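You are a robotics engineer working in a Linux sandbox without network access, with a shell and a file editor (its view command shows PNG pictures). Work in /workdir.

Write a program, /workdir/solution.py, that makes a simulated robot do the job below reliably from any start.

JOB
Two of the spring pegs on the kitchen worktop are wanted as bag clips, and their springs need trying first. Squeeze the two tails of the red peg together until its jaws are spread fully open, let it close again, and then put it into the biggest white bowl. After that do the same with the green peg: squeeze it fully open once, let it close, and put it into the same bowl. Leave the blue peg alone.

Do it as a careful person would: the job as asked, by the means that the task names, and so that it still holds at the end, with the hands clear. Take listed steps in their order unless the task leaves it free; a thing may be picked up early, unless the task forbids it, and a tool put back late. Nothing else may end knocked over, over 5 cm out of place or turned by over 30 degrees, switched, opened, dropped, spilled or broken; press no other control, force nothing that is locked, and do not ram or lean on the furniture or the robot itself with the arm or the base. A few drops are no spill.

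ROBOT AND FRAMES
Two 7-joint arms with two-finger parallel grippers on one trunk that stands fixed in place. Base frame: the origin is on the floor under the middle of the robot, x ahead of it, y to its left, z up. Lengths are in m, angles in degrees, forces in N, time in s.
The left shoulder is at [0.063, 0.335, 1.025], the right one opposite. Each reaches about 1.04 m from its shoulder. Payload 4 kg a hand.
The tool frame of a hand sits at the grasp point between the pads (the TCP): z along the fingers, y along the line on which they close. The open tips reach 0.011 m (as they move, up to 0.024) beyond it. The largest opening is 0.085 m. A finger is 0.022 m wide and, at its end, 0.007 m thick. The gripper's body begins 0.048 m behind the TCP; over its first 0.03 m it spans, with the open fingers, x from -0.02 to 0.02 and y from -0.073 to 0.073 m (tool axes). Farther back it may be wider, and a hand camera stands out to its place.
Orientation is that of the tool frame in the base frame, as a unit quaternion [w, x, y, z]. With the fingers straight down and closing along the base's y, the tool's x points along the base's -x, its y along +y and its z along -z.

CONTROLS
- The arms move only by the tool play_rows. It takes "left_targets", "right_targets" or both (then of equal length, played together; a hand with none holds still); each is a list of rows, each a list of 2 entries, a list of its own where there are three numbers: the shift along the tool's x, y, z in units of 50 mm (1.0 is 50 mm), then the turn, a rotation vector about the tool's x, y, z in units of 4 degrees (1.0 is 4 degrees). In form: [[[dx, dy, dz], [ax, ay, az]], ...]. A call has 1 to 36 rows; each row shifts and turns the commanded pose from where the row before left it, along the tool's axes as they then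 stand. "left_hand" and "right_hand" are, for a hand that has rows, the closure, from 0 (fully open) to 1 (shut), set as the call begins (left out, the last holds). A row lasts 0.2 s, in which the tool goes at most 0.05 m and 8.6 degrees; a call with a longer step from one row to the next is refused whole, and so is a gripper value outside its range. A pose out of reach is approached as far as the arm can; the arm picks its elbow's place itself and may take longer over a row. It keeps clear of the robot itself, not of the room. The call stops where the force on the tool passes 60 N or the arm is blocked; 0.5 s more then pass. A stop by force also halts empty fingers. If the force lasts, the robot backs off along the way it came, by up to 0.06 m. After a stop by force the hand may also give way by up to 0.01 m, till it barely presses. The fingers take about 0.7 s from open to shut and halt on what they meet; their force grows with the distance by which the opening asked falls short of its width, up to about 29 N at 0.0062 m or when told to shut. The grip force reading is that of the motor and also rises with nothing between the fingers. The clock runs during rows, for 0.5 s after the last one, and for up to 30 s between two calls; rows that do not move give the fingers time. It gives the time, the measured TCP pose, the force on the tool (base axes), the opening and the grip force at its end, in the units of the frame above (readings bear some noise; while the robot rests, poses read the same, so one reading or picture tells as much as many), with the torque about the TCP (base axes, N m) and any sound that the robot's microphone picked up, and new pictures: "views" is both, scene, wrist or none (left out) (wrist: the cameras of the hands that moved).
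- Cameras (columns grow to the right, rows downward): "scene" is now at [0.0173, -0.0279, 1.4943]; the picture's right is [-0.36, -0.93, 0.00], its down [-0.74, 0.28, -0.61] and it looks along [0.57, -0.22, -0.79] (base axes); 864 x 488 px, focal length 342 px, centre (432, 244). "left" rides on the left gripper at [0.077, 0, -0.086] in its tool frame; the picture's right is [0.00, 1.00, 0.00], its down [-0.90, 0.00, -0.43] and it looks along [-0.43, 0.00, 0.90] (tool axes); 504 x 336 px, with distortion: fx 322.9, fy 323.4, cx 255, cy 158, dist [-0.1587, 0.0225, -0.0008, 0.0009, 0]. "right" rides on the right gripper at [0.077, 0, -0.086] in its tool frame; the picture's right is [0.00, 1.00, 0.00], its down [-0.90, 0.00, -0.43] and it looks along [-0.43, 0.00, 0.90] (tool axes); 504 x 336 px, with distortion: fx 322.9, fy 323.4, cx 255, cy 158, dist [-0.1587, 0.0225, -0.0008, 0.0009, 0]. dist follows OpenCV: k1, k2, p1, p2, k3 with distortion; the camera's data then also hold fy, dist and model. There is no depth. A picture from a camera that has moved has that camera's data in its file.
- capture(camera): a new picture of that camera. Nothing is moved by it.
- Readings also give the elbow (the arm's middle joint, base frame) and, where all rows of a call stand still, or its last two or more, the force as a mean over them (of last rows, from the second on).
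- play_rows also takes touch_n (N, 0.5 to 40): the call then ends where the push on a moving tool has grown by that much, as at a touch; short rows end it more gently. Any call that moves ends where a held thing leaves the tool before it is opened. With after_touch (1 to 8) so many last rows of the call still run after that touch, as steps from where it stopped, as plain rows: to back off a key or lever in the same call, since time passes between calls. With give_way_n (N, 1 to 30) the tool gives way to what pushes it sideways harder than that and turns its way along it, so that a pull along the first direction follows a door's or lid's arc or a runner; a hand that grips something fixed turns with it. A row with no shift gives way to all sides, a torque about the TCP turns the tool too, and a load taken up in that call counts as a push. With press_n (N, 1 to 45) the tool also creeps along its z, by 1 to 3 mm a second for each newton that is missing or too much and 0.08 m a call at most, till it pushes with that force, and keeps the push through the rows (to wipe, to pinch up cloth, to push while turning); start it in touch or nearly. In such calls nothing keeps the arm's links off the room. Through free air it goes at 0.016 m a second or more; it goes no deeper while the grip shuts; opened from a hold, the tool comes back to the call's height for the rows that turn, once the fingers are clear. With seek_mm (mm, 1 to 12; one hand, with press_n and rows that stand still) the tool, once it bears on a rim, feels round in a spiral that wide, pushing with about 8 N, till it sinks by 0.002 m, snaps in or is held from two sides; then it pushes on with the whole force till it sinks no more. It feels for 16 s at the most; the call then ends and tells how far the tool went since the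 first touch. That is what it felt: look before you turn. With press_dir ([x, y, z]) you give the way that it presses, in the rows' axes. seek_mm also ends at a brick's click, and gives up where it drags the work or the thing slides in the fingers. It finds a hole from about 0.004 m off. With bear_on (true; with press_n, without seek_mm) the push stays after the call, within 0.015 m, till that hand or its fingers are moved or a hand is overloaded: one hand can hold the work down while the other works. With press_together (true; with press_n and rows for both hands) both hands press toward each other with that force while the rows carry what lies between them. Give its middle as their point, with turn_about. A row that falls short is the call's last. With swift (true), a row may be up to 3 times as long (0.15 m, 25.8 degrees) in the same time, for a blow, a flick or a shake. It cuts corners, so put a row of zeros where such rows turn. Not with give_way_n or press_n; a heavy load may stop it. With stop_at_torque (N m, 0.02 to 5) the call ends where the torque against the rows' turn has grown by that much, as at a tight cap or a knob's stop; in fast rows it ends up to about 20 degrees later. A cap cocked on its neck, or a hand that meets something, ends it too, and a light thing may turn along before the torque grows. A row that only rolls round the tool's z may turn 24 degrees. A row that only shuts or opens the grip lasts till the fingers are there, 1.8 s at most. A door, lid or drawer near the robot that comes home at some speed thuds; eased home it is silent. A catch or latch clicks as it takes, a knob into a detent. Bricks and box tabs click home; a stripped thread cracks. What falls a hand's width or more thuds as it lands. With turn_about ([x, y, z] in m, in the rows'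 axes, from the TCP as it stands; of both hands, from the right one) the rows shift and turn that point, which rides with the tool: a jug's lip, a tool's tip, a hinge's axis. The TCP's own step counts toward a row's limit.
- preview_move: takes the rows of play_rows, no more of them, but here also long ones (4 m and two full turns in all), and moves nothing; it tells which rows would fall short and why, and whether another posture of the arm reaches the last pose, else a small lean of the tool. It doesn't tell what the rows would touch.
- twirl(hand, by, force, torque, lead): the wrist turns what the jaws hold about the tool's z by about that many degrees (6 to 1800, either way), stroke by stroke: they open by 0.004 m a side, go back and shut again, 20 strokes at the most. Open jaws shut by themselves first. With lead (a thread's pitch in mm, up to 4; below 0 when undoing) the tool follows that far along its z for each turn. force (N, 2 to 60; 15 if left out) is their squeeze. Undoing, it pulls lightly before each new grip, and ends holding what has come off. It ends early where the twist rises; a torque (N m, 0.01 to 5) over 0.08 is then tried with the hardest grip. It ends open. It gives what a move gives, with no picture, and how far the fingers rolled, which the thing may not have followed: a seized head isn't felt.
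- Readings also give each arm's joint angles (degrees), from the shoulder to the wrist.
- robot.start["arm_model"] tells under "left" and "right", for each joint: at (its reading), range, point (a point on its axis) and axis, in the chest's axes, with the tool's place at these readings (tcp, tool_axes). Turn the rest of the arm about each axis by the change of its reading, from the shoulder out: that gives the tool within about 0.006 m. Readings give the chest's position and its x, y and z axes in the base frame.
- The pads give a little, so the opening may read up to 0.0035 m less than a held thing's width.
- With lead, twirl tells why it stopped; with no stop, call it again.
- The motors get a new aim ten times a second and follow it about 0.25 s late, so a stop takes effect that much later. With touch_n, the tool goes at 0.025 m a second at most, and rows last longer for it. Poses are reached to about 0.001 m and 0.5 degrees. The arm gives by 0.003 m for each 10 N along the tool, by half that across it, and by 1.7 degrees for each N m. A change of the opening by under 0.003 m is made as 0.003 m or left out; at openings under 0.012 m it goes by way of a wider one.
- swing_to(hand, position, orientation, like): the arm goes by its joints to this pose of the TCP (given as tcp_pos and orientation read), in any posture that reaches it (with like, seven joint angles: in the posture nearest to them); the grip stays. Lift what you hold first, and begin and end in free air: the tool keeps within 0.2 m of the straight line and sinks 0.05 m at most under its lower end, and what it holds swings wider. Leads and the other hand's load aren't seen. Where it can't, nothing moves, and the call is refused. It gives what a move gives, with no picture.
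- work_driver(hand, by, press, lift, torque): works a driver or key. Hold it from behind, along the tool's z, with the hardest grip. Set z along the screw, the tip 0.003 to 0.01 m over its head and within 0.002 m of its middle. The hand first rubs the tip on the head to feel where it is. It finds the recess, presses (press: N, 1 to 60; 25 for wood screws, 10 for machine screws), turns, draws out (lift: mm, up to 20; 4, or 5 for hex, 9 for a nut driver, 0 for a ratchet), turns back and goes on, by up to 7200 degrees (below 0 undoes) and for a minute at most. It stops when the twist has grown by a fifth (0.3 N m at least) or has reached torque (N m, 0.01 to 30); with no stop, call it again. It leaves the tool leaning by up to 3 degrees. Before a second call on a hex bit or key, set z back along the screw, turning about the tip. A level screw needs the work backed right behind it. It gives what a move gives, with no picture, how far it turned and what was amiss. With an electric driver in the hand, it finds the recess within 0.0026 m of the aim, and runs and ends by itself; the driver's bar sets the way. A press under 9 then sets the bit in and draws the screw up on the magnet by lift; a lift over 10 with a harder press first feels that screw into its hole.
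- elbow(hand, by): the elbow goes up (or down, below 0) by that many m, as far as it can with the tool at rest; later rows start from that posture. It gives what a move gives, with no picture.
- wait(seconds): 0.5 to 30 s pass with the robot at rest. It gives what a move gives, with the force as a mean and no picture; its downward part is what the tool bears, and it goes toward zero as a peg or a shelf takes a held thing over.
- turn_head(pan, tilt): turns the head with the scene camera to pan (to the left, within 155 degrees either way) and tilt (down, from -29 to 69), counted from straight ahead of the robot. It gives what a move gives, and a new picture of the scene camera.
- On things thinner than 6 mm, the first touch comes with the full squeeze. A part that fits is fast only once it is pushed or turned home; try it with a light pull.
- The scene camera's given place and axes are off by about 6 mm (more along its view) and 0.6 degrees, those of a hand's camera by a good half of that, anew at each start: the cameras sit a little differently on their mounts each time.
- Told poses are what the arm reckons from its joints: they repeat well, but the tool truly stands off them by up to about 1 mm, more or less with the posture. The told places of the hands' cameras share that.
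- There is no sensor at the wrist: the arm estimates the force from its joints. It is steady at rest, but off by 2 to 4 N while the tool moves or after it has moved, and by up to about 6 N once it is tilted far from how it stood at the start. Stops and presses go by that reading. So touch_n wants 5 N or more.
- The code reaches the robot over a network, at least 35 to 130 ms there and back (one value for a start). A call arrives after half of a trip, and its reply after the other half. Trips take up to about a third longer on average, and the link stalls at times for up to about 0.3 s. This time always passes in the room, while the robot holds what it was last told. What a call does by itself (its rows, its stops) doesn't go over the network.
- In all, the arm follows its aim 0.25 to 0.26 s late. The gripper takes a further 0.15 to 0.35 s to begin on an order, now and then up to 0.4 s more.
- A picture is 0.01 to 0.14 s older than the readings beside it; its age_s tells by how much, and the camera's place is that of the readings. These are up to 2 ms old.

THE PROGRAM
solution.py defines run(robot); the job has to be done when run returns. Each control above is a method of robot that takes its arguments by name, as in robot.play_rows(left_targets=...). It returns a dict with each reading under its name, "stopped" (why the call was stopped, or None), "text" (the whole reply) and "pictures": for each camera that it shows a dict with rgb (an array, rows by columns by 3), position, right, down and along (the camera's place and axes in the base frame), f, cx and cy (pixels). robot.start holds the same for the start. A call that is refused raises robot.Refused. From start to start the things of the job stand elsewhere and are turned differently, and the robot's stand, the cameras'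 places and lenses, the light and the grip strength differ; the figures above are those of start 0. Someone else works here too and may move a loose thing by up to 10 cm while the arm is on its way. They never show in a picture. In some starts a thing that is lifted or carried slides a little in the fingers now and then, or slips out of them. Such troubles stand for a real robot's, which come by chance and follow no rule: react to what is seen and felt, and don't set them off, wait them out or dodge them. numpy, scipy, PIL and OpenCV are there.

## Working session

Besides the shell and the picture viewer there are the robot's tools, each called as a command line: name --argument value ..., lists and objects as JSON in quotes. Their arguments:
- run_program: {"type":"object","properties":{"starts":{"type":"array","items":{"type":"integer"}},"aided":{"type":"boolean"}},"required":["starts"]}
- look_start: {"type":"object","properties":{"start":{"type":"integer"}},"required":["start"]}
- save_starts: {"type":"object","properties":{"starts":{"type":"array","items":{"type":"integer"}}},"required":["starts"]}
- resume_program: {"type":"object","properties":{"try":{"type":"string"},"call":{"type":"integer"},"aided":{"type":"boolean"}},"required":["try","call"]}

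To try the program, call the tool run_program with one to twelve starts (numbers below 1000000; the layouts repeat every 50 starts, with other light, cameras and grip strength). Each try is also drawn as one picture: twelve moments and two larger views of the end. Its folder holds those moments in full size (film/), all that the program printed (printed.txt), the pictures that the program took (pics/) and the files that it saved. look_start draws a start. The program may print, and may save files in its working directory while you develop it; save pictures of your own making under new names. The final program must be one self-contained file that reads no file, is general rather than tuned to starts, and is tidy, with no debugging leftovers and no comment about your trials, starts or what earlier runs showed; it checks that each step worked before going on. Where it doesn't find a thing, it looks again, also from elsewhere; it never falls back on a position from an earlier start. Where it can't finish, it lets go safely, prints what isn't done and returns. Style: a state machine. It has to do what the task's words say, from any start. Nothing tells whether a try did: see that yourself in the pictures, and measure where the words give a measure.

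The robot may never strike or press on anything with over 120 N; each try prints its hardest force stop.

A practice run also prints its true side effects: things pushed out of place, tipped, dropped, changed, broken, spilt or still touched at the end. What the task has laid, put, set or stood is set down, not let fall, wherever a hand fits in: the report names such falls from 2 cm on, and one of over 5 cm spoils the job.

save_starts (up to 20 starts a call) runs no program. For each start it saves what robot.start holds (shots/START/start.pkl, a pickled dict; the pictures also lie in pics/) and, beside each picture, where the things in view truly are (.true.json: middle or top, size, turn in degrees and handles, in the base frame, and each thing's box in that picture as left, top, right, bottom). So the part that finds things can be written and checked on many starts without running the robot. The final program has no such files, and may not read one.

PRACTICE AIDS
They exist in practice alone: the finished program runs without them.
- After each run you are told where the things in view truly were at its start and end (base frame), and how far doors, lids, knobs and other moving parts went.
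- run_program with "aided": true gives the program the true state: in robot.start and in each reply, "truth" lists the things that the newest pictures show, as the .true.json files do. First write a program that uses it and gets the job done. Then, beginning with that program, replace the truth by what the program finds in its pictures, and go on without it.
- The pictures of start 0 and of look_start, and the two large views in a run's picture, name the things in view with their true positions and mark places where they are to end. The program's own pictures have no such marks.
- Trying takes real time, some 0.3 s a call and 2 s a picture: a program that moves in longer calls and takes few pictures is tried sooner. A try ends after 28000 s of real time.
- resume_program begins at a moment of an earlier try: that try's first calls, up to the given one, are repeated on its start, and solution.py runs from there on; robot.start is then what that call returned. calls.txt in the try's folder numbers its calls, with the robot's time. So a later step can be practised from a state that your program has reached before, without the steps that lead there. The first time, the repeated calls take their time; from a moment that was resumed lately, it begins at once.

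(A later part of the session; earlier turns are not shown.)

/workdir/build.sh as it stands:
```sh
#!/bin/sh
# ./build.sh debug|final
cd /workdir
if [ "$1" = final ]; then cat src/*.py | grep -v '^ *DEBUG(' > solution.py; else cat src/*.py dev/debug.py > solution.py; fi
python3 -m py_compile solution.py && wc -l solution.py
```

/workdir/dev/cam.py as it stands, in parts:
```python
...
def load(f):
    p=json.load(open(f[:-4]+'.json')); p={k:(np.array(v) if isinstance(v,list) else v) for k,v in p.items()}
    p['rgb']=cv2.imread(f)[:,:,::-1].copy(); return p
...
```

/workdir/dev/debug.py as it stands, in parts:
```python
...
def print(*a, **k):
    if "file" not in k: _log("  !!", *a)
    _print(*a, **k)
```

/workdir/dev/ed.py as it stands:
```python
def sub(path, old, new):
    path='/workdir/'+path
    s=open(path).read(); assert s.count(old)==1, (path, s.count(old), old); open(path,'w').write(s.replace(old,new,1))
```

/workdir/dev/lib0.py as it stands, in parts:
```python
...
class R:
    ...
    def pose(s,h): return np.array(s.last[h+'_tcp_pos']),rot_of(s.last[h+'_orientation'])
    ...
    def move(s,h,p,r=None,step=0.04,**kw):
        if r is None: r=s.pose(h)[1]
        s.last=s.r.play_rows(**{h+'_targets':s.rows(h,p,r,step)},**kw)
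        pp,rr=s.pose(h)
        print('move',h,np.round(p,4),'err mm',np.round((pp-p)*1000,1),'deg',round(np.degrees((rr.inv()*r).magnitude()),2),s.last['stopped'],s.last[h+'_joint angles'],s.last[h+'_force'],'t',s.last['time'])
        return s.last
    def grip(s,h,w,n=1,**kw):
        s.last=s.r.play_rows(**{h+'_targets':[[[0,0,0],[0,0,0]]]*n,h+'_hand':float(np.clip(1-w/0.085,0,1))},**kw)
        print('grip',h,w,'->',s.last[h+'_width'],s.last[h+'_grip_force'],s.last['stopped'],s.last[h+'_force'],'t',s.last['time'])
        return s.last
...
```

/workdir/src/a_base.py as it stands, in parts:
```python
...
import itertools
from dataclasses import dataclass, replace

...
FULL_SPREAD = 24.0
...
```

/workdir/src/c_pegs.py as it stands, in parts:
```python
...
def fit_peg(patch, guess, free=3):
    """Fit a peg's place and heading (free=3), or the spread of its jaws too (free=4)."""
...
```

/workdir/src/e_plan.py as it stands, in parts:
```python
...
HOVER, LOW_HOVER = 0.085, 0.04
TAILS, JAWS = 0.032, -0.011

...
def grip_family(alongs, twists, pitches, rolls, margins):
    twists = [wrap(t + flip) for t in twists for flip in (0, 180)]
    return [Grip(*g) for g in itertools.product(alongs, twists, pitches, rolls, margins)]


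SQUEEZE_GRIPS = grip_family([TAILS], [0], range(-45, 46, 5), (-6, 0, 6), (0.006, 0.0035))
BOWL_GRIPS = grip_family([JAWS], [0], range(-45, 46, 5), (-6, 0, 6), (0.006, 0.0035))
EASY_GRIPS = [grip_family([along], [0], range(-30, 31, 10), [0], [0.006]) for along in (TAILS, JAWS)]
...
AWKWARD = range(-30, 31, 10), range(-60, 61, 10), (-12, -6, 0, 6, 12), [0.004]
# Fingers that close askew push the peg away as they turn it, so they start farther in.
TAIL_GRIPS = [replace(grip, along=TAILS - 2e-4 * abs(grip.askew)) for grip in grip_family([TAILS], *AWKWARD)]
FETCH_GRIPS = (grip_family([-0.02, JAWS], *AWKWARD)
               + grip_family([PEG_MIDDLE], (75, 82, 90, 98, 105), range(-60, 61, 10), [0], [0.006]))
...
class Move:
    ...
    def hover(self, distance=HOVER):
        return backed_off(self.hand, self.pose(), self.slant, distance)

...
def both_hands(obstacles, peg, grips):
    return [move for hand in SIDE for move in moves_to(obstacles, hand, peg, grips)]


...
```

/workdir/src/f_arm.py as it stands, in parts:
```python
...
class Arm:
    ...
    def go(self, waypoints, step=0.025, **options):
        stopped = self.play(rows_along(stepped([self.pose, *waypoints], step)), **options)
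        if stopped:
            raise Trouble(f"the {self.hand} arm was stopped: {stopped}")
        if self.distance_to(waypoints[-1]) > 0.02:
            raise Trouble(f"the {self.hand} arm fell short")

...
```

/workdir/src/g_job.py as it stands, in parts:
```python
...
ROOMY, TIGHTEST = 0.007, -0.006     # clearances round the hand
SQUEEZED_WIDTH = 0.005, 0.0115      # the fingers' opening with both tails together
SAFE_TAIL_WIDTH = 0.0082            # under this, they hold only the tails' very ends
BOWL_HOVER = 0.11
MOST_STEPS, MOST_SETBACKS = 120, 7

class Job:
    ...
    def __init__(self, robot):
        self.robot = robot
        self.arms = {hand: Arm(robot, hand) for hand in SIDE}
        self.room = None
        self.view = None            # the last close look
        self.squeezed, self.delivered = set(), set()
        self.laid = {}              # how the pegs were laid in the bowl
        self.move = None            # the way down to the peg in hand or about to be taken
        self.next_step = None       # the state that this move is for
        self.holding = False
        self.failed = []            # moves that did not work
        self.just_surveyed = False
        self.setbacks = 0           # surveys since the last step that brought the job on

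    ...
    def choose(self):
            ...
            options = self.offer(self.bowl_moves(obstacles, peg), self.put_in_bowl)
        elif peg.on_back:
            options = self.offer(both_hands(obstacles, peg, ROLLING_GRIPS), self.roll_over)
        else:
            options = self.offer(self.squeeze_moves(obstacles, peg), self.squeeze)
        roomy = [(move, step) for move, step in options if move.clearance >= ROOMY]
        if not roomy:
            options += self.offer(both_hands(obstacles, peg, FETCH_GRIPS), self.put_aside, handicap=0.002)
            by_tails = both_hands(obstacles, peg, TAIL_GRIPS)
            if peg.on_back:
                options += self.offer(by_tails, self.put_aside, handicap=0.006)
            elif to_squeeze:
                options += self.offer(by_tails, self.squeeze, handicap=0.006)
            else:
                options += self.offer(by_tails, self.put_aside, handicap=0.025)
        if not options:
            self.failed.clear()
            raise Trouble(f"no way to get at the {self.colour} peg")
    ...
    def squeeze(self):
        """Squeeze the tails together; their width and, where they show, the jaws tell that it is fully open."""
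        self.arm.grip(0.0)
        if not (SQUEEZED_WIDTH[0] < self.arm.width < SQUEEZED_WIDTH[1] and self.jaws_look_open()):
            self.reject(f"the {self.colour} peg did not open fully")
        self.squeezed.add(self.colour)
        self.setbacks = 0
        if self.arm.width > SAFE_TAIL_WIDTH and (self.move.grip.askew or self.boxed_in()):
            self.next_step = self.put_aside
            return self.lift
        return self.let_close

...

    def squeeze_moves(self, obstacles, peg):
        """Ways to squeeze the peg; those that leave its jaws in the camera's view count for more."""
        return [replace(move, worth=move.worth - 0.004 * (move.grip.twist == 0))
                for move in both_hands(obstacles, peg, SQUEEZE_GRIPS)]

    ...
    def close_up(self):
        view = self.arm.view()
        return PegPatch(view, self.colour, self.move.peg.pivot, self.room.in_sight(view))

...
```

```bash
cd /workdir && cp dev/final_043.py solution.py; python3 dev/brief.py $(ls -d runs/0[234]*_start* | while read d; do [ -f $d/log.txt ] && echo $d; done) 2>/dev/null | grep -o 'squeeze [lr] a[0-9]* t[-0-9]* p[-0-9]* r[-0-9]*.*SQ([^)]*)' | sed 's/ cl.*SQ(/ /; s/[,)]/ /g' | awk '{k=$3" "$4" "$5; n[k]++; if(!(k in lo)||$7<lo[k])lo[k]=$7; if($7>hi[k])hi[k]=$7; if(!(k in fl)||$8<fl[k])fl[k]=$8; if($8>fh[k])fh[k]=$8} END{for(k in n) print k, "n="n[k], "w", lo[k], hi[k], "F", fl[k], fh[k]}' | sort -k2,2 -k3.2,3n | head -70
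```

```text
a32 t-180 p-10 n=2 w 9.7 10.0 F 20.4 22.6
a32 t-180 p-15 n=6 w 9.6 10.1 F 21.0 22.9
a32 t-180 p-20 n=2 w 9.1 9.5 F 20.2 20.5
a32 t-180 p-30 n=1 w 10.1 10.1 F 19.9 19.9
a32 t-180 p-45 n=1 w 9.7 9.7 F 18.2 18.2
a32 t-180 p-5 n=8 w 9.5 9.7 F 20.5 22.7
a32 t-180 p0 n=57 w 9.5 10.1 F -12.8 24.1
a32 t-180 p10 n=7 w 9.6 10.8 F 20.6 24.7
a32 t-180 p15 n=14 w 8.8 10.4 F 19.4 23.4
a32 t-180 p20 n=4 w 9.7 10.4 F 20.7 23.0
a32 t-180 p25 n=3 w 8.8 9.6 F 20.6 22.3
a32 t-180 p30 n=4 w 9.2 10.4 F 19.9 21.3
a32 t-180 p35 n=2 w 8.4 8.6 F 19.1 19.8
a32 t-180 p40 n=2 w 8.4 9.2 F 20.1 20.9
a32 t-180 p45 n=3 w 8.4 9.3 F 17.8 21.5
a32 t-180 p5 n=4 w 9.5 10.5 F 10.4 22.2
a32 t0 p0 n=18 w 9.5 10.3 F 11.9 18.2
a32 t0 p10 n=3 w 9.5 9.9 F 12.7 13.1
a32 t0 p15 n=1 w 9.6 9.6 F 14.4 14.4
a32 t0 p20 n=4 w 9.2 10.1 F 10.7 18.9
a32 t0 p35 n=1 w 9.2 9.2 F 12.3 12.3
a32 t0 p40 n=1 w 9.2 9.2 F 18.0 18.0
a32 t0 p5 n=3 w 9.7 10.1 F 14.3 18.0
a30 t10 p20 n=1 w 10.4 10.4 F 10.1 10.1
a26 t150 p50 n=5 w 8.4 9.1 F 15.8 25.1
a32 t150 p50 n=2 w 7.6 7.6 F 13.6 20.1
```

```bash
cd /workdir && cat dev/exp.sh; f=$(ls shots/*/pics/*scene.true.json shots/*/*scene.true.json 2>/dev/null | head -1); python3 -c "
import json,sys
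d=json.load(open('$f')); d=d if isinstance(d,list) else d.get('things',d)
print([t for t in d if 'lever' in str(t)][:1])"
cat > dev/x_depth.py <<'E'

class X(Job):
    def squeeze(self):
        g, arm = self.move.grip, self.arm
        name = {"red": "first", "green": "fifth"}[self.colour]
        out = open("depth.txt", "a")
        out.write(f"{self.colour} {arm.hand} t{g.twist} p{g.pitch} r{g.roll}\n")
        for along in (0.038, 0.035, 0.032, 0.028, 0.024):
            self.move.peg = fit_peg(self.close_up(), self.move.peg)
            mv = replace(self.move, grip=replace(g, along=along))
            arm.go([mv.hover(0.006), mv.pose()], step=0.003)
            arm.grip(0.0)
            patch = self.close_up()
            peg = fit_peg(patch, replace(self.move.peg, spread=0.7 * FULL_SPREAD), free=4)
            t = [t for t in arm.reply["truth"] if name + " peg lever" in str(t)]
            t = {k: v for k, v in t[0].items() if "turn" in k or "now" in k or "stand" in k} if t else None
            out.write(f"  a{along*1000:.0f} w{arm.width*1000:.1f} F{arm.reply[arm.hand+'_grip_force']} fit{peg.spread:.1f} {t}\n")
            out.flush()
            arm.grip(g.opening)
        self.squeezed.add(self.colour); self.delivered.add(self.colour)
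        arm.go([self.move.hover()], step=0.01)
        return self.choose


def run(robot):
    X(robot).run()
E
dev/exp.sh dev/x_depth.py
```

```text
#!/bin/sh
# dev/exp.sh file : library + experiment
cd /workdir; cat src/a_base.py src/b_view.py src/c_pegs.py src/d_map.py src/e_plan.py src/f_arm.py "$1" > solution.py
[{'name': 'first peg lever', 'centre': [0.674, -0.033, 0.915], 'moves': 'turns', 'axis': [0.0, 0.0, 1.0], 'pivot': [0.67, -0.029, 0.915], 'now': -0.0, 'shut_open': [0.0, 24.0], 'box': [333, 183, 350, 200]}]
```

```bash
cd /workdir && cat dev/final_043.py dev/x_depth.py > solution.py && python3 -m py_compile solution.py
```

```text
(no output)
```

run_program --starts '[48,44,45,1121,1323]' --aided true

```text
start 48: the program ran to its end; ended at 167 s after 96 calls; force stops 0; side effects: none; picture: runs/046_start48/film.png
truly, at the start (base frame, m): first peg lever middle [0.725, 0.208, 0.915], turned to -0.0 degrees (shut 0.0, open 24.0); clothes peg middle [0.727, 0.198, 0.915], turned -156.0 degrees; noodle bowl middle [0.704, -0.067, 0.946], turned 89.0 degrees; fifth peg lever middle [0.785, 0.155, 0.915], turned to -0.0 degrees (shut 0.0, open 24.0); clothes peg middle [0.794, 0.15, 0.915], turned -110.0 degrees; dipping dish middle [0.63, 0.3, 0.927], turned 180.0 degrees; fourth peg lever middle [0.591, 0.075, 0.915], turned to -0.0 degrees (shut 0.0, open 24.0); clothes peg middle [0.589, 0.064, 0.915], turned 180.0 degrees; dish sponge middle [0.595, 0.45, 0.925]; dipping sauce bottle lid middle [0.75, 0.3, 1.073], turned -90.0 degrees; dipping sauce bottle middle [0.75, 0.3, 0.994], turned -90.0 degrees; mango cube middle [0.662, -0.314, 0.925], turned -171.0 degrees
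truly, at the end (base frame, m): first peg lever middle [0.725, 0.21, 0.915], turned to -0.0 degrees (shut 0.0, open 24.0); clothes peg middle [0.728, 0.2, 0.916], turned -156.0 degrees; noodle bowl middle [0.704, -0.067, 0.946], turned 89.0 degrees; fifth peg lever middle [0.787, 0.153, 0.915], turned to -0.0 degrees (shut 0.0, open 24.0); clothes peg middle [0.796, 0.148, 0.916], turned -110.0 degrees; dish sponge middle [0.595, 0.45, 0.925]; dipping dish middle [0.63, 0.3, 0.927], turned 180.0 degrees; green scouring sponge middle [0.595, 0.63, 0.922]; mango cube middle [0.663, -0.349, 0.925], turned -176.0 degrees; mango cube middle [0.662, -0.314, 0.925], turned -171.0 degrees; dipping sauce bottle lid middle [0.75, 0.3, 1.073], turned -90.0 degrees; mango plate middle [0.68, -0.33, 0.919], turned 171.0 degrees; mango cube middle [0.699, -0.349, 0.925], turned 180.0 degrees
truly, parts that move: first peg lever turns from 0 (shut) to 24 (open) degrees: -0 at the start, -0 to 24 on the way, -0 at the end; fifth peg lever turns from 0 (shut) to 24 (open) degrees: -0 at the start, -0 to 24 on the way, -0 at the end; fourth peg lever turns from 0 (shut) to 24 (open) degrees: -0 at the start, -0 to -0 on the way, -0 at the end; steamer switch slides from 0 (shut) to 2 (open) mm: -0 at the start, -0 to -0 on the way, -0 at the end; blender speed dial turns from 0 (shut) to 120 (open) degrees: 0 at the start, 0 to 0 on the way, 0 at the end; blender drive turns from 0 (shut) to 180 (open) degrees: -0 at the start, -0 to -0 on the way, -0 at the end

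start 44: the program ran to its end; ended at 212 s after 124 calls; force stops 0; side effects: none; picture: runs/046_start44/film.png
truly, at the start (base frame, m): first peg lever middle [0.591, 0.086, 0.915], turned to -0.0 degrees (shut 0.0, open 24.0); clothes peg middle [0.591, 0.096, 0.915], turned 12.0 degrees; noodle bowl middle [0.577, -0.201, 0.946], turned -36.0 degrees; fifth peg lever middle [0.516, 0.079, 0.915], turned to -0.0 degrees (shut 0.0, open 24.0); clothes peg middle [0.527, 0.081, 0.915], turned -69.0 degrees; dipping dish middle [0.58, 0.2, 0.927], turned 180.0 degrees; dish sponge middle [0.545, 0.35, 0.925]; dipping sauce bottle lid middle [0.7, 0.2, 1.073], turned -90.0 degrees; clothes peg middle [0.539, -0.036, 0.915], turned 180.0 degrees; fourth peg lever middle [0.541, -0.025, 0.915], turned to -0.0 degrees (shut 0.0, open 24.0); dipping sauce bottle middle [0.7, 0.2, 0.994], turned -90.0 degrees; green scouring sponge middle [0.545, 0.53, 0.922]
truly, at the end (base frame, m): first peg lever middle [0.61, 0.017, 0.915], turned to -0.0 degrees (shut 0.0, open 24.0); clothes peg middle [0.604, 0.025, 0.916], turned 49.0 degrees; noodle bowl middle [0.577, -0.201, 0.946], turned -36.0 degrees; fifth peg lever middle [0.514, 0.077, 0.915], turned to -0.0 degrees (shut 0.0, open 24.0); clothes peg middle [0.525, 0.08, 0.916], turned -66.0 degrees; dish sponge middle [0.545, 0.35, 0.925]; green scouring sponge middle [0.545, 0.53, 0.922]; mango cube middle [0.613, -0.448, 0.925], turned -176.0 degrees; mango cube middle [0.612, -0.413, 0.925], turned -171.0 degrees; mango plate middle [0.63, -0.43, 0.919], turned 171.0 degrees; mango cube middle [0.649, -0.449, 0.925], turned 180.0 degrees; mango cube middle [0.65, -0.412, 0.925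], turned -169.0 degrees; dipping dish middle [0.58, 0.2, 0.927], turned 180.0 degrees; dipping sauce bottle lid middle [0.7, 0.2, 1.073], turned -90.0 degrees
truly, parts that move: first peg lever turns from 0 (shut) to 24 (open) degrees: -0 at the start, -0 to 24 on the way, -0 at the end; fifth peg lever turns from 0 (shut) to 24 (open) degrees: -0 at the start, -0 to 24 on the way, -0 at the end; fourth peg lever turns from 0 (shut) to 24 (open) degrees: -0 at the start, -0 to -0 on the way, -0 at the end; steamer switch slides from 0 (shut) to 2 (open) mm: -0 at the start, -0 to -0 on the way, -0 at the end; blender speed dial turns from 0 (shut) to 120 (open) degrees: 0 at the start, 0 to 0 on the way, 0 at the end; blender drive turns from 0 (shut) to 180 (open) degrees: -0 at the start, -0 to -0 on the way, -0 at the end
Trouble: the red peg is not where it was

start 45: the program ran to its end; ended at 157 s after 96 calls; force stops 0; side effects: none; picture: runs/046_start45/film.png
truly, at the start (base frame, m): first peg lever middle [0.652, 0.197, 0.915], turned to -0.0 degrees (shut 0.0, open 24.0); clothes peg middle [0.663, 0.196, 0.915], turned -85.0 degrees; noodle bowl middle [0.628, -0.102, 0.946], turned 110.0 degrees; fifth peg lever middle [0.501, 0.175, 0.915], turned to -0.0 degrees (shut 0.0, open 24.0); clothes peg middle [0.512, 0.172, 0.915], turned -93.0 degrees; clothes peg middle [0.539, 0.064, 0.915], turned 180.0 degrees; fourth peg lever middle [0.541, 0.075, 0.915], turned to -0.0 degrees (shut 0.0, open 24.0); dipping dish middle [0.58, 0.3, 0.927], turned 180.0 degrees; mango cube middle [0.612, -0.313, 0.925], turned -171.0 degrees; dipping sauce bottle lid middle [0.7, 0.3, 1.073], turned -90.0 degrees
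truly, at the end (base frame, m): first peg lever middle [0.65, 0.197, 0.915], turned to -0.0 degrees (shut 0.0, open 24.0); clothes peg middle [0.66, 0.196, 0.916], turned -87.0 degrees; noodle bowl middle [0.628, -0.102, 0.946], turned 110.0 degrees; fifth peg lever middle [0.502, 0.174, 0.915], turned to -0.0 degrees (shut 0.0, open 24.0); clothes peg middle [0.512, 0.172, 0.916], turned -94.0 degrees; dish sponge middle [0.545, 0.45, 0.925]; dipping dish middle [0.58, 0.3, 0.927], turned 180.0 degrees; green scouring sponge middle [0.545, 0.63, 0.922]; mango cube middle [0.613, -0.348, 0.925], turned -176.0 degrees; dipping sauce bottle lid middle [0.7, 0.3, 1.073], turned -90.0 degrees; mango cube middle [0.612, -0.313, 0.925], turned -171.0 degrees; mango plate middle [0.63, -0.33, 0.919], turned 171.0 degrees; mango cube middle [0.649, -0.349, 0.925], turned 180.0 degrees; mango cube middle [0.65, -0.312, 0.925], turned -169.0 degrees; dipping sauce bottle middle [0.7, 0.3, 0.994], turned -90.0 degrees
truly, parts that move: first peg lever turns from 0 (shut) to 24 (open) degrees: -0 at the start, -0 to 24 on the way, -0 at the end; fifth peg lever turns from 0 (shut) to 24 (open) degrees: -0 at the start, -0 to 24 on the way, -0 at the end; fourth peg lever turns from 0 (shut) to 24 (open) degrees: -0 at the start, -0 to -0 on the way, -0 at the end; steamer switch slides from 0 (shut) to 2 (open) mm: -0 at the start, -0 to -0 on the way, -0 at the end; blender speed dial turns from 0 (shut) to 120 (open) degrees: 0 at the start, 0 to 0 on the way, 0 at the end

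start 1121: the program ran to its end; ended at 150 s after 92 calls; force stops 0; side effects: none; picture: runs/046_start1121/film.png
truly, at the start (base frame, m): first peg lever middle [0.682, 0.204, 0.915], turned to -0.0 degrees (shut 0.0, open 24.0); clothes peg middle [0.693, 0.207, 0.915], turned -64.0 degrees; noodle bowl middle [0.681, -0.048, 0.946], turned -94.0 degrees; fifth peg lever middle [0.647, 0.144, 0.915], turned to -0.0 degrees (shut 0.0, open 24.0); clothes peg middle [0.636, 0.144, 0.915], turned 98.0 degrees; clothes peg middle [0.589, 0.064, 0.915], turned 180.0 degrees; fourth peg lever middle [0.591, 0.075, 0.915], turned to -0.0 degrees (shut 0.0, open 24.0); dipping dish middle [0.63, 0.3, 0.927], turned 180.0 degrees; dish sponge middle [0.595, 0.45, 0.925]; dipping sauce bottle lid middle [0.75, 0.3, 1.073], turned -90.0 degrees; mango cube middle [0.662, -0.314, 0.925], turned -171.0 degrees; dipping sauce bottle middle [0.75, 0.3, 0.994], turned -90.0 degrees; mango cube middle [0.7, -0.312, 0.925], turned -169.0 degrees; mango cube middle [0.663, -0.349, 0.925], turned -176.0 degrees; mango plate middle [0.68, -0.33, 0.919], turned 171.0 degrees
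truly, at the end (base frame, m): first peg lever middle [0.683, 0.205, 0.915], turned to -0.0 degrees (shut 0.0, open 24.0); clothes peg middle [0.693, 0.207, 0.916], turned -65.0 degrees; noodle bowl middle [0.681, -0.048, 0.946], turned -94.0 degrees; fifth peg lever middle [0.647, 0.144, 0.915], turned to -0.0 degrees (shut 0.0, open 24.0); clothes peg middle [0.636, 0.144, 0.916], turned 100.0 degrees; dish sponge middle [0.595, 0.45, 0.925]; dipping dish middle [0.63, 0.3, 0.927], turned 180.0 degrees; green scouring sponge middle [0.595, 0.63, 0.922]; mango cube middle [0.663, -0.349, 0.925], turned -176.0 degrees; mango cube middle [0.662, -0.314, 0.925], turned -171.0 degrees; dipping sauce bottle lid middle [0.75, 0.3, 1.073], turned -90.0 degrees; mango plate middle [0.68, -0.33, 0.919], turned 171.0 degrees; mango cube middle [0.699, -0.349, 0.925], turned 180.0 degrees
truly, parts that move: first peg lever turns from 0 (shut) to 24 (open) degrees: -0 at the start, -0 to 24 on the way, -0 at the end; fifth peg lever turns from 0 (shut) to 24 (open) degrees: -0 at the start, -0 to 24 on the way, -0 at the end; fourth peg lever turns from 0 (shut) to 24 (open) degrees: -0 at the start, -0 to -0 on the way, -0 at the end; steamer switch slides from 0 (shut) to 2 (open) mm: -0 at the start, -0 to -0 on the way, -0 at the end; blender speed dial turns from 0 (shut) to 120 (open) degrees: 0 at the start, 0 to 0 on the way, 0 at the end; blender drive turns from 0 (shut) to 180 (open) degrees: -0 at the start, -0 to -0 on the way, -0 at the end

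start 1323: the program ran to its end; ended at 150 s after 93 calls; force stops 0; side effects: none; picture: runs/046_start1323/film.png
truly, at the start (base frame, m): first peg lever middle [0.51, 0.168, 0.915], turned to -0.0 degrees (shut 0.0, open 24.0); clothes peg middle [0.5, 0.171, 0.915], turned 84.0 degrees; noodle bowl middle [0.576, -0.114, 0.946], turned -161.0 degrees; fifth peg lever middle [0.602, 0.119, 0.915], turned to -0.0 degrees (shut 0.0, open 24.0); clothes peg middle [0.591, 0.117, 0.915], turned 112.0 degrees; dipping dish middle [0.58, 0.25, 0.927], turned 180.0 degrees; dipping sauce bottle lid middle [0.7, 0.25, 1.073], turned -90.0 degrees; clothes peg middle [0.539, 0.014, 0.915], turned 180.0 degrees; fourth peg lever middle [0.541, 0.025, 0.915], turned to -0.0 degrees (shut 0.0, open 24.0); dish sponge middle [0.545, 0.4, 0.925]; dipping sauce bottle middle [0.7, 0.25, 0.994], turned -90.0 degrees; mango cube middle [0.612, -0.363, 0.925], turned -171.0 degrees
truly, at the end (base frame, m): first peg lever middle [0.51, 0.171, 0.915], turned to -0.0 degrees (shut 0.0, open 24.0); clothes peg middle [0.499, 0.173, 0.916], turned 87.0 degrees; noodle bowl middle [0.576, -0.114, 0.946], turned -161.0 degrees; fifth peg lever middle [0.602, 0.12, 0.915], turned to -0.0 degrees (shut 0.0, open 24.0); clothes peg middle [0.591, 0.117, 0.916], turned 114.0 degrees; dish sponge middle [0.545, 0.4, 0.925]; green scouring sponge middle [0.545, 0.58, 0.922]; mango cube middle [0.613, -0.398, 0.925], turned -176.0 degrees; mango cube middle [0.612, -0.363, 0.925], turned -171.0 degrees; mango plate middle [0.63, -0.38, 0.919], turned 171.0 degrees; mango cube middle [0.649, -0.399, 0.925], turned 180.0 degrees; dipping dish middle [0.58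, 0.25, 0.927], turned 180.0 degrees; mango cube middle [0.65, -0.362, 0.925], turned -169.0 degrees; dipping sauce bottle lid middle [0.7, 0.25, 1.073], turned -90.0 degrees; dipping sauce bottle middle [0.7, 0.25, 0.994], turned -90.0 degrees
truly, parts that move: first peg lever turns from 0 (shut) to 24 (open) degrees: -0 at the start, -0 to 24 on the way, -0 at the end; fifth peg lever turns from 0 (shut) to 24 (open) degrees: -0 at the start, -0 to 24 on the way, -0 at the end; fourth peg lever turns from 0 (shut) to 24 (open) degrees: -0 at the start, -0 to -0 on the way, -0 at the end; steamer switch slides from 0 (shut) to 2 (open) mm: -0 at the start, -0 to -0 on the way, -0 at the end; blender speed dial turns from 0 (shut) to 120 (open) degrees: 0 at the start, 0 to 0 on the way, 0 at the end; blender drive turns from 0 (shut) to 180 (open) degrees: -0 at the start, -0 to -0 on the way, -0 at the end
```

```bash
cd /workdir && cp dev/final_043.py solution.py; for d in runs/046_*; do echo $d; sed "s/{'now': /T/; s/}//" $d/depth.txt | tr '\n' ' ' | sed 's/green/\ngreen/'; echo; done
```

```text
runs/046_start1121
red left t0.0 p0 r0   a38 w9.2 F40.9 fit17.4 T24.0   a35 w9.6 F41.0 fit15.8 T24.0   a32 w10.4 F41.1 fit14.4 T24.0   a28 w11.2 F41.0 fit15.9 T24.0   a24 w11.6 F40.5 fit20.5 T24.0 
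green left t-180.0 p0 r0   a38 w8.8 F41.2 fit23.0 T24.0   a35 w9.2 F40.9 fit21.9 T24.0   a32 w9.6 F41.2 fit21.2 T24.0   a28 w10.8 F41.2 fit20.2 T24.0   a24 w11.2 F40.9 fit20.6 T24.0 
runs/046_start1323
red left t-180.0 p-25 r0   a38 w8.8 F31.1 fit21.3 T24.0   a35 w9.6 F31.4 fit21.3 T24.0   a32 w10.0 F31.9 fit21.3 T24.0   a28 w10.8 F31.4 fit21.0 T24.0   a24 w11.6 F31.7 fit21.5 T24.0 
green left t-180.0 p0 r0   a38 w8.8 F32.0 fit22.4 T24.0   a35 w9.2 F31.8 fit21.3 T24.0   a32 w10.0 F32.2 fit20.8 T24.0   a28 w10.8 F31.6 fit20.0 T24.0   a24 w11.6 F31.9 fit19.4 T24.0 
runs/046_start44
red left t-180.0 p0 r0   a38 w8.7 F32.6 fit24.5 T24.0   a35 w9.2 F31.8 fit24.3 T24.0   a32 w10.1 F32.0 fit21.9 T24.0   a28 w10.9 F32.1 fit21.6 T24.0   a24 w11.5 F31.8 fit20.4 T24.0 
green right t-180.0 p0 r0   a38 w8.7 F31.8 fit24.0 T24.0   a35 w9.2 F31.5 fit23.6 T24.0   a32 w9.5 F31.2 fit22.8 T24.0   a28 w10.9 F31.0 fit22.5 T24.0   a24 w11.5 F32.0 fit22.3 T24.0 
runs/046_start45
red left t-180.0 p0 r0   a38 w8.7 F36.0 fit24.9 T24.0   a35 w9.1 F35.3 fit23.5 T24.0   a32 w9.5 F35.7 fit22.7 T24.0   a28 w10.3 F36.0 fit21.0 T24.0   a24 w11.0 F35.6 fit20.0 T24.0 
green right t-180.0 p0 r0   a38 w8.4 F35.8 fit24.3 T24.0   a35 w9.1 F35.4 fit22.5 T24.0   a32 w9.9 F36.2 fit21.4 T24.0   a28 w10.3 F35.8 fit21.4 T24.0   a24 w11.0 F36.6 fit19.3 T24.0 
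runs/046_start48
red left t-180.0 p0 r0   a38 w8.5 F23.5 fit24.1 T24.0   a35 w9.2 F23.6 fit22.1 T24.0   a32 w13.1 F20.7 fit14.0 T15.7   a28 w13.1 F22.9 fit13.4 T15.5   a24 w14.0 F23.8 fit11.7 T13.5 
green right t-180.0 p35 r-6   a38 w7.6 F23.7 fit22.6 T24.0   a35 w8.0 F24.1 fit20.4 T24.0   a32 w8.5 F23.8 fit19.3 T24.0   a28 w9.7 F23.4 fit19.7 T24.0   a24 w10.3 F23.7 fit20.5 T24.0 
```

```bash
cd /workdir && python3 - <<'E'
exec(open('/workdir/dev/ed.py').read())
sub('src/e_plan.py','TAILS, JAWS = 0.032, -0.011','TAILS, JAWS = 0.036, -0.011')
sub('src/e_plan.py','''SQUEEZE_GRIPS = grip_family([TAILS], [0], range(-45, 46, 5), (-6, 0, 6), (0.006, 0.0035))
''','''def tail_family(*ranges):
    """Grips near the tails' ends, where the fingers have the most leverage over the spring.

    Pitched fingers bite with a corner, and those that close askew push the peg away as they turn it,
    so both start farther in.
    """
    return [replace(g, along=TAILS - 1e-4 * abs(g.pitch) - 2e-4 * abs(g.askew)) for g in grip_family([TAILS], *ranges)]


SQUEEZE_GRIPS = tail_family([0], range(-45, 46, 5), (-6, 0, 6), (0.006, 0.0035))
''')
sub('src/e_plan.py','''# Fingers that close askew push the peg away as they turn it, so they start farther in.
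TAIL_GRIPS = [replace(grip, along=TAILS - 2e-4 * abs(grip.askew)) for grip in grip_family([TAILS], *AWKWARD)]
''','''TAIL_GRIPS = tail_family(*AWKWARD)
''')
sub('src/g_job.py','SQUEEZED_WIDTH = 0.005, 0.0115 ','SQUEEZED_WIDTH = 0.005, 0.0105 ')
sub('src/g_job.py','MOST_STEPS, MOST_SETBACKS = 120, 7','MOST_STEPS, MOST_SETBACKS, MOST_STALLS = 120, 7, 2')
sub('src/g_job.py','''        self.laid = {}  ''','''        self.stalls = Counter()     # how often each peg's spring has halted the fingers
        self.laid = {}  ''')
sub('src/a_base.py','from dataclasses import','from collections import Counter\nfrom dataclasses import')
sub('src/g_job.py','''        self.arm.grip(0.0)
        if not (''','''        self.arm.grip(0.0)
        if self.arm.width >= SQUEEZED_WIDTH[1] and self.stalls[self.colour] < MOST_STALLS:
            print(f"Trouble: the {self.colour} peg opened only part of the way")
            self.stalls[self.colour] += 1
            return self.let_close
        if not (''')
sub('src/g_job.py','''            by_tails = both_hands(obstacles, peg, TAIL_GRIPS)
''','''            by_tails = both_hands(obstacles, peg, self.with_leverage(TAIL_GRIPS))
''')
sub('src/g_job.py','''    def squeeze_moves(self, obstacles, peg):''','''    def with_leverage(self, grips):
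        """The grips, moved out along the tails for each time that the spring was too strong."""
        return [replace(grip, along=grip.along + 0.003 * self.stalls[self.colour]) for grip in grips]

    def squeeze_moves(self, obstacles, peg):''')
sub('src/g_job.py','both_hands(obstacles, peg, SQUEEZE_GRIPS)]','both_hands(obstacles, peg, self.with_leverage(SQUEEZE_GRIPS))]')
E
python3 - <<'E'
exec(open('/workdir/dev/ed.py').read())
# one plain counter is enough: it is cleared once the peg has been squeezed
sub('src/g_job.py',"self.stalls = Counter()     # how often each peg's spring has halted the fingers","self.stalls = 0             # how often this peg's spring has halted the fingers")
sub('src/a_base.py','from collections import Counter\n','')
s=open('src/g_job.py').read().replace('self.stalls[self.colour]','self.stalls')
s=s.replace('''        self.squeezed.add(self.colour)
        self.setbacks = 0
''','''        self.squeezed.add(self.colour)
        self.setbacks = self.stalls = 0
''')
open('src/g_job.py','w').write(s)
E
grep -n "stalls" src/g_job.py; ./build.sh debug && sed -i 's/^TAILS, JAWS = 0.036/TAILS, JAWS = 0.031/' solution.py && grep -n "^TAILS" solution.py
```

```text
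22:        self.stalls = 0             # how often this peg's spring has halted the fingers
142:        if self.arm.width >= SQUEEZED_WIDTH[1] and self.stalls < MOST_STALLS:
144:            self.stalls += 1
149:        self.setbacks = self.stalls = 0
260:        return [replace(grip, along=grip.along + 0.003 * self.stalls) for grip in grips]
1435 solution.py
568:TAILS, JAWS = 0.031, -0.011
```

run_program --starts '[48]'

```text
start 48: the program ran to its end; ended at 229 s after 138 calls; force stops 0; side effects: none; picture: runs/047_start48/film.png
truly, at the start (base frame, m): first peg lever middle [0.725, 0.208, 0.915], turned to -0.0 degrees (shut 0.0, open 24.0); clothes peg middle [0.727, 0.198, 0.915], turned -156.0 degrees; noodle bowl middle [0.704, -0.067, 0.946], turned 89.0 degrees; fifth peg lever middle [0.785, 0.155, 0.915], turned to -0.0 degrees (shut 0.0, open 24.0); clothes peg middle [0.794, 0.15, 0.915], turned -110.0 degrees; dipping dish middle [0.63, 0.3, 0.927], turned 180.0 degrees; fourth peg lever middle [0.591, 0.075, 0.915], turned to -0.0 degrees (shut 0.0, open 24.0); clothes peg middle [0.589, 0.064, 0.915], turned 180.0 degrees; dish sponge middle [0.595, 0.45, 0.925]; dipping sauce bottle lid middle [0.75, 0.3, 1.073], turned -90.0 degrees; dipping sauce bottle middle [0.75, 0.3, 0.994], turned -90.0 degrees; mango cube middle [0.662, -0.314, 0.925], turned -171.0 degrees
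truly, at the end (base frame, m): first peg lever middle [0.707, -0.064, 0.919], turned to -0.0 degrees (shut 0.0, open 24.0); clothes peg middle [0.705, -0.074, 0.919], turned 179.0 degrees; noodle bowl middle [0.704, -0.067, 0.946], turned 89.0 degrees; fifth peg lever middle [0.7, -0.071, 0.93], turned to -0.0 degrees (shut 0.0, open 24.0); clothes peg middle [0.708, -0.064, 0.93], turned -39.0 degrees; dish sponge middle [0.595, 0.45, 0.925]; dipping dish middle [0.63, 0.3, 0.927], turned 180.0 degrees; green scouring sponge middle [0.595, 0.63, 0.922]; mango cube middle [0.663, -0.349, 0.925], turned -176.0 degrees; mango cube middle [0.662, -0.314, 0.925], turned -171.0 degrees; dipping sauce bottle lid middle [0.75, 0.3, 1.073], turned -90.0 degrees; mango plate middle [0.68, -0.33, 0.919], turned 171.0 degrees; mango cube middle [0.699, -0.349, 0.925], turned 180.0 degrees
truly, parts that move: first peg lever turns from 0 (shut) to 24 (open) degrees: -0 at the start, -0 to 24 on the way, -0 at the end; fifth peg lever turns from 0 (shut) to 24 (open) degrees: -0 at the start, -0 to 24 on the way, -0 at the end; fourth peg lever turns from 0 (shut) to 24 (open) degrees: -0 at the start, -0 to -0 on the way, -0 at the end; steamer switch slides from 0 (shut) to 2 (open) mm: -0 at the start, -0 to -0 on the way, -0 at the end; blender speed dial turns from 0 (shut) to 120 (open) degrees: 0 at the start, 0 to 0 on the way, 0 at the end; blender drive turns from 0 (shut) to 180 (open) degrees: -0 at the start, -0 to -0 on the way, -0 at the end
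Trouble: the red peg opened only part of the way
Trouble: the green peg opened only part of the way
```

```bash
cd /workdir && ./build.sh debug; python3 dev/brief.py runs/047_* | sed 's/ d[0-9] b([^)]*)//g; s/ lifted \[[^]]*\]//g' | cut -c1-200
```

```text
1435 solution.py
=== runs/047_start48 
[15s SURVEY] 
 squeeze l a30 t-180 p5 r0 cl26.2 @0.73,0.20,-156 !! the red peg opened only part of the way 
 squeeze l a34 t-180 p0 r0 cl19.9 @0.73,0.20,-156 SQ(9.7,22.5,v0.90) 
 put_in_bowl l a-11 t-180 p20 r0 cl30.5 @0.73,0.21,-157 g14.0 down l a-11 t-180 p20 r0 cl9.6 d1 
 put_aside l a4 t90 p40 r0 cl27.7 @0.79,0.15,-109 g62.1 aside l a4 t90 p40 r0 cl28.7 @0.67,0.18,-60 d2 
 squeeze l a31 t0 p0 r0 cl34.4 @0.67,0.18,-58 !! the green peg opened only part of the way 
 squeeze l a34 t0 p0 r0 cl34.4 @0.67,0.18,-57 SQ(9.9,19.5,v0.37) 
 put_in_bowl l a-11 t0 p10 r0 cl33.7 @0.67,0.18,-57 g14.5 down l a-11 t0 p10 r0 cl7.2 d10!
```

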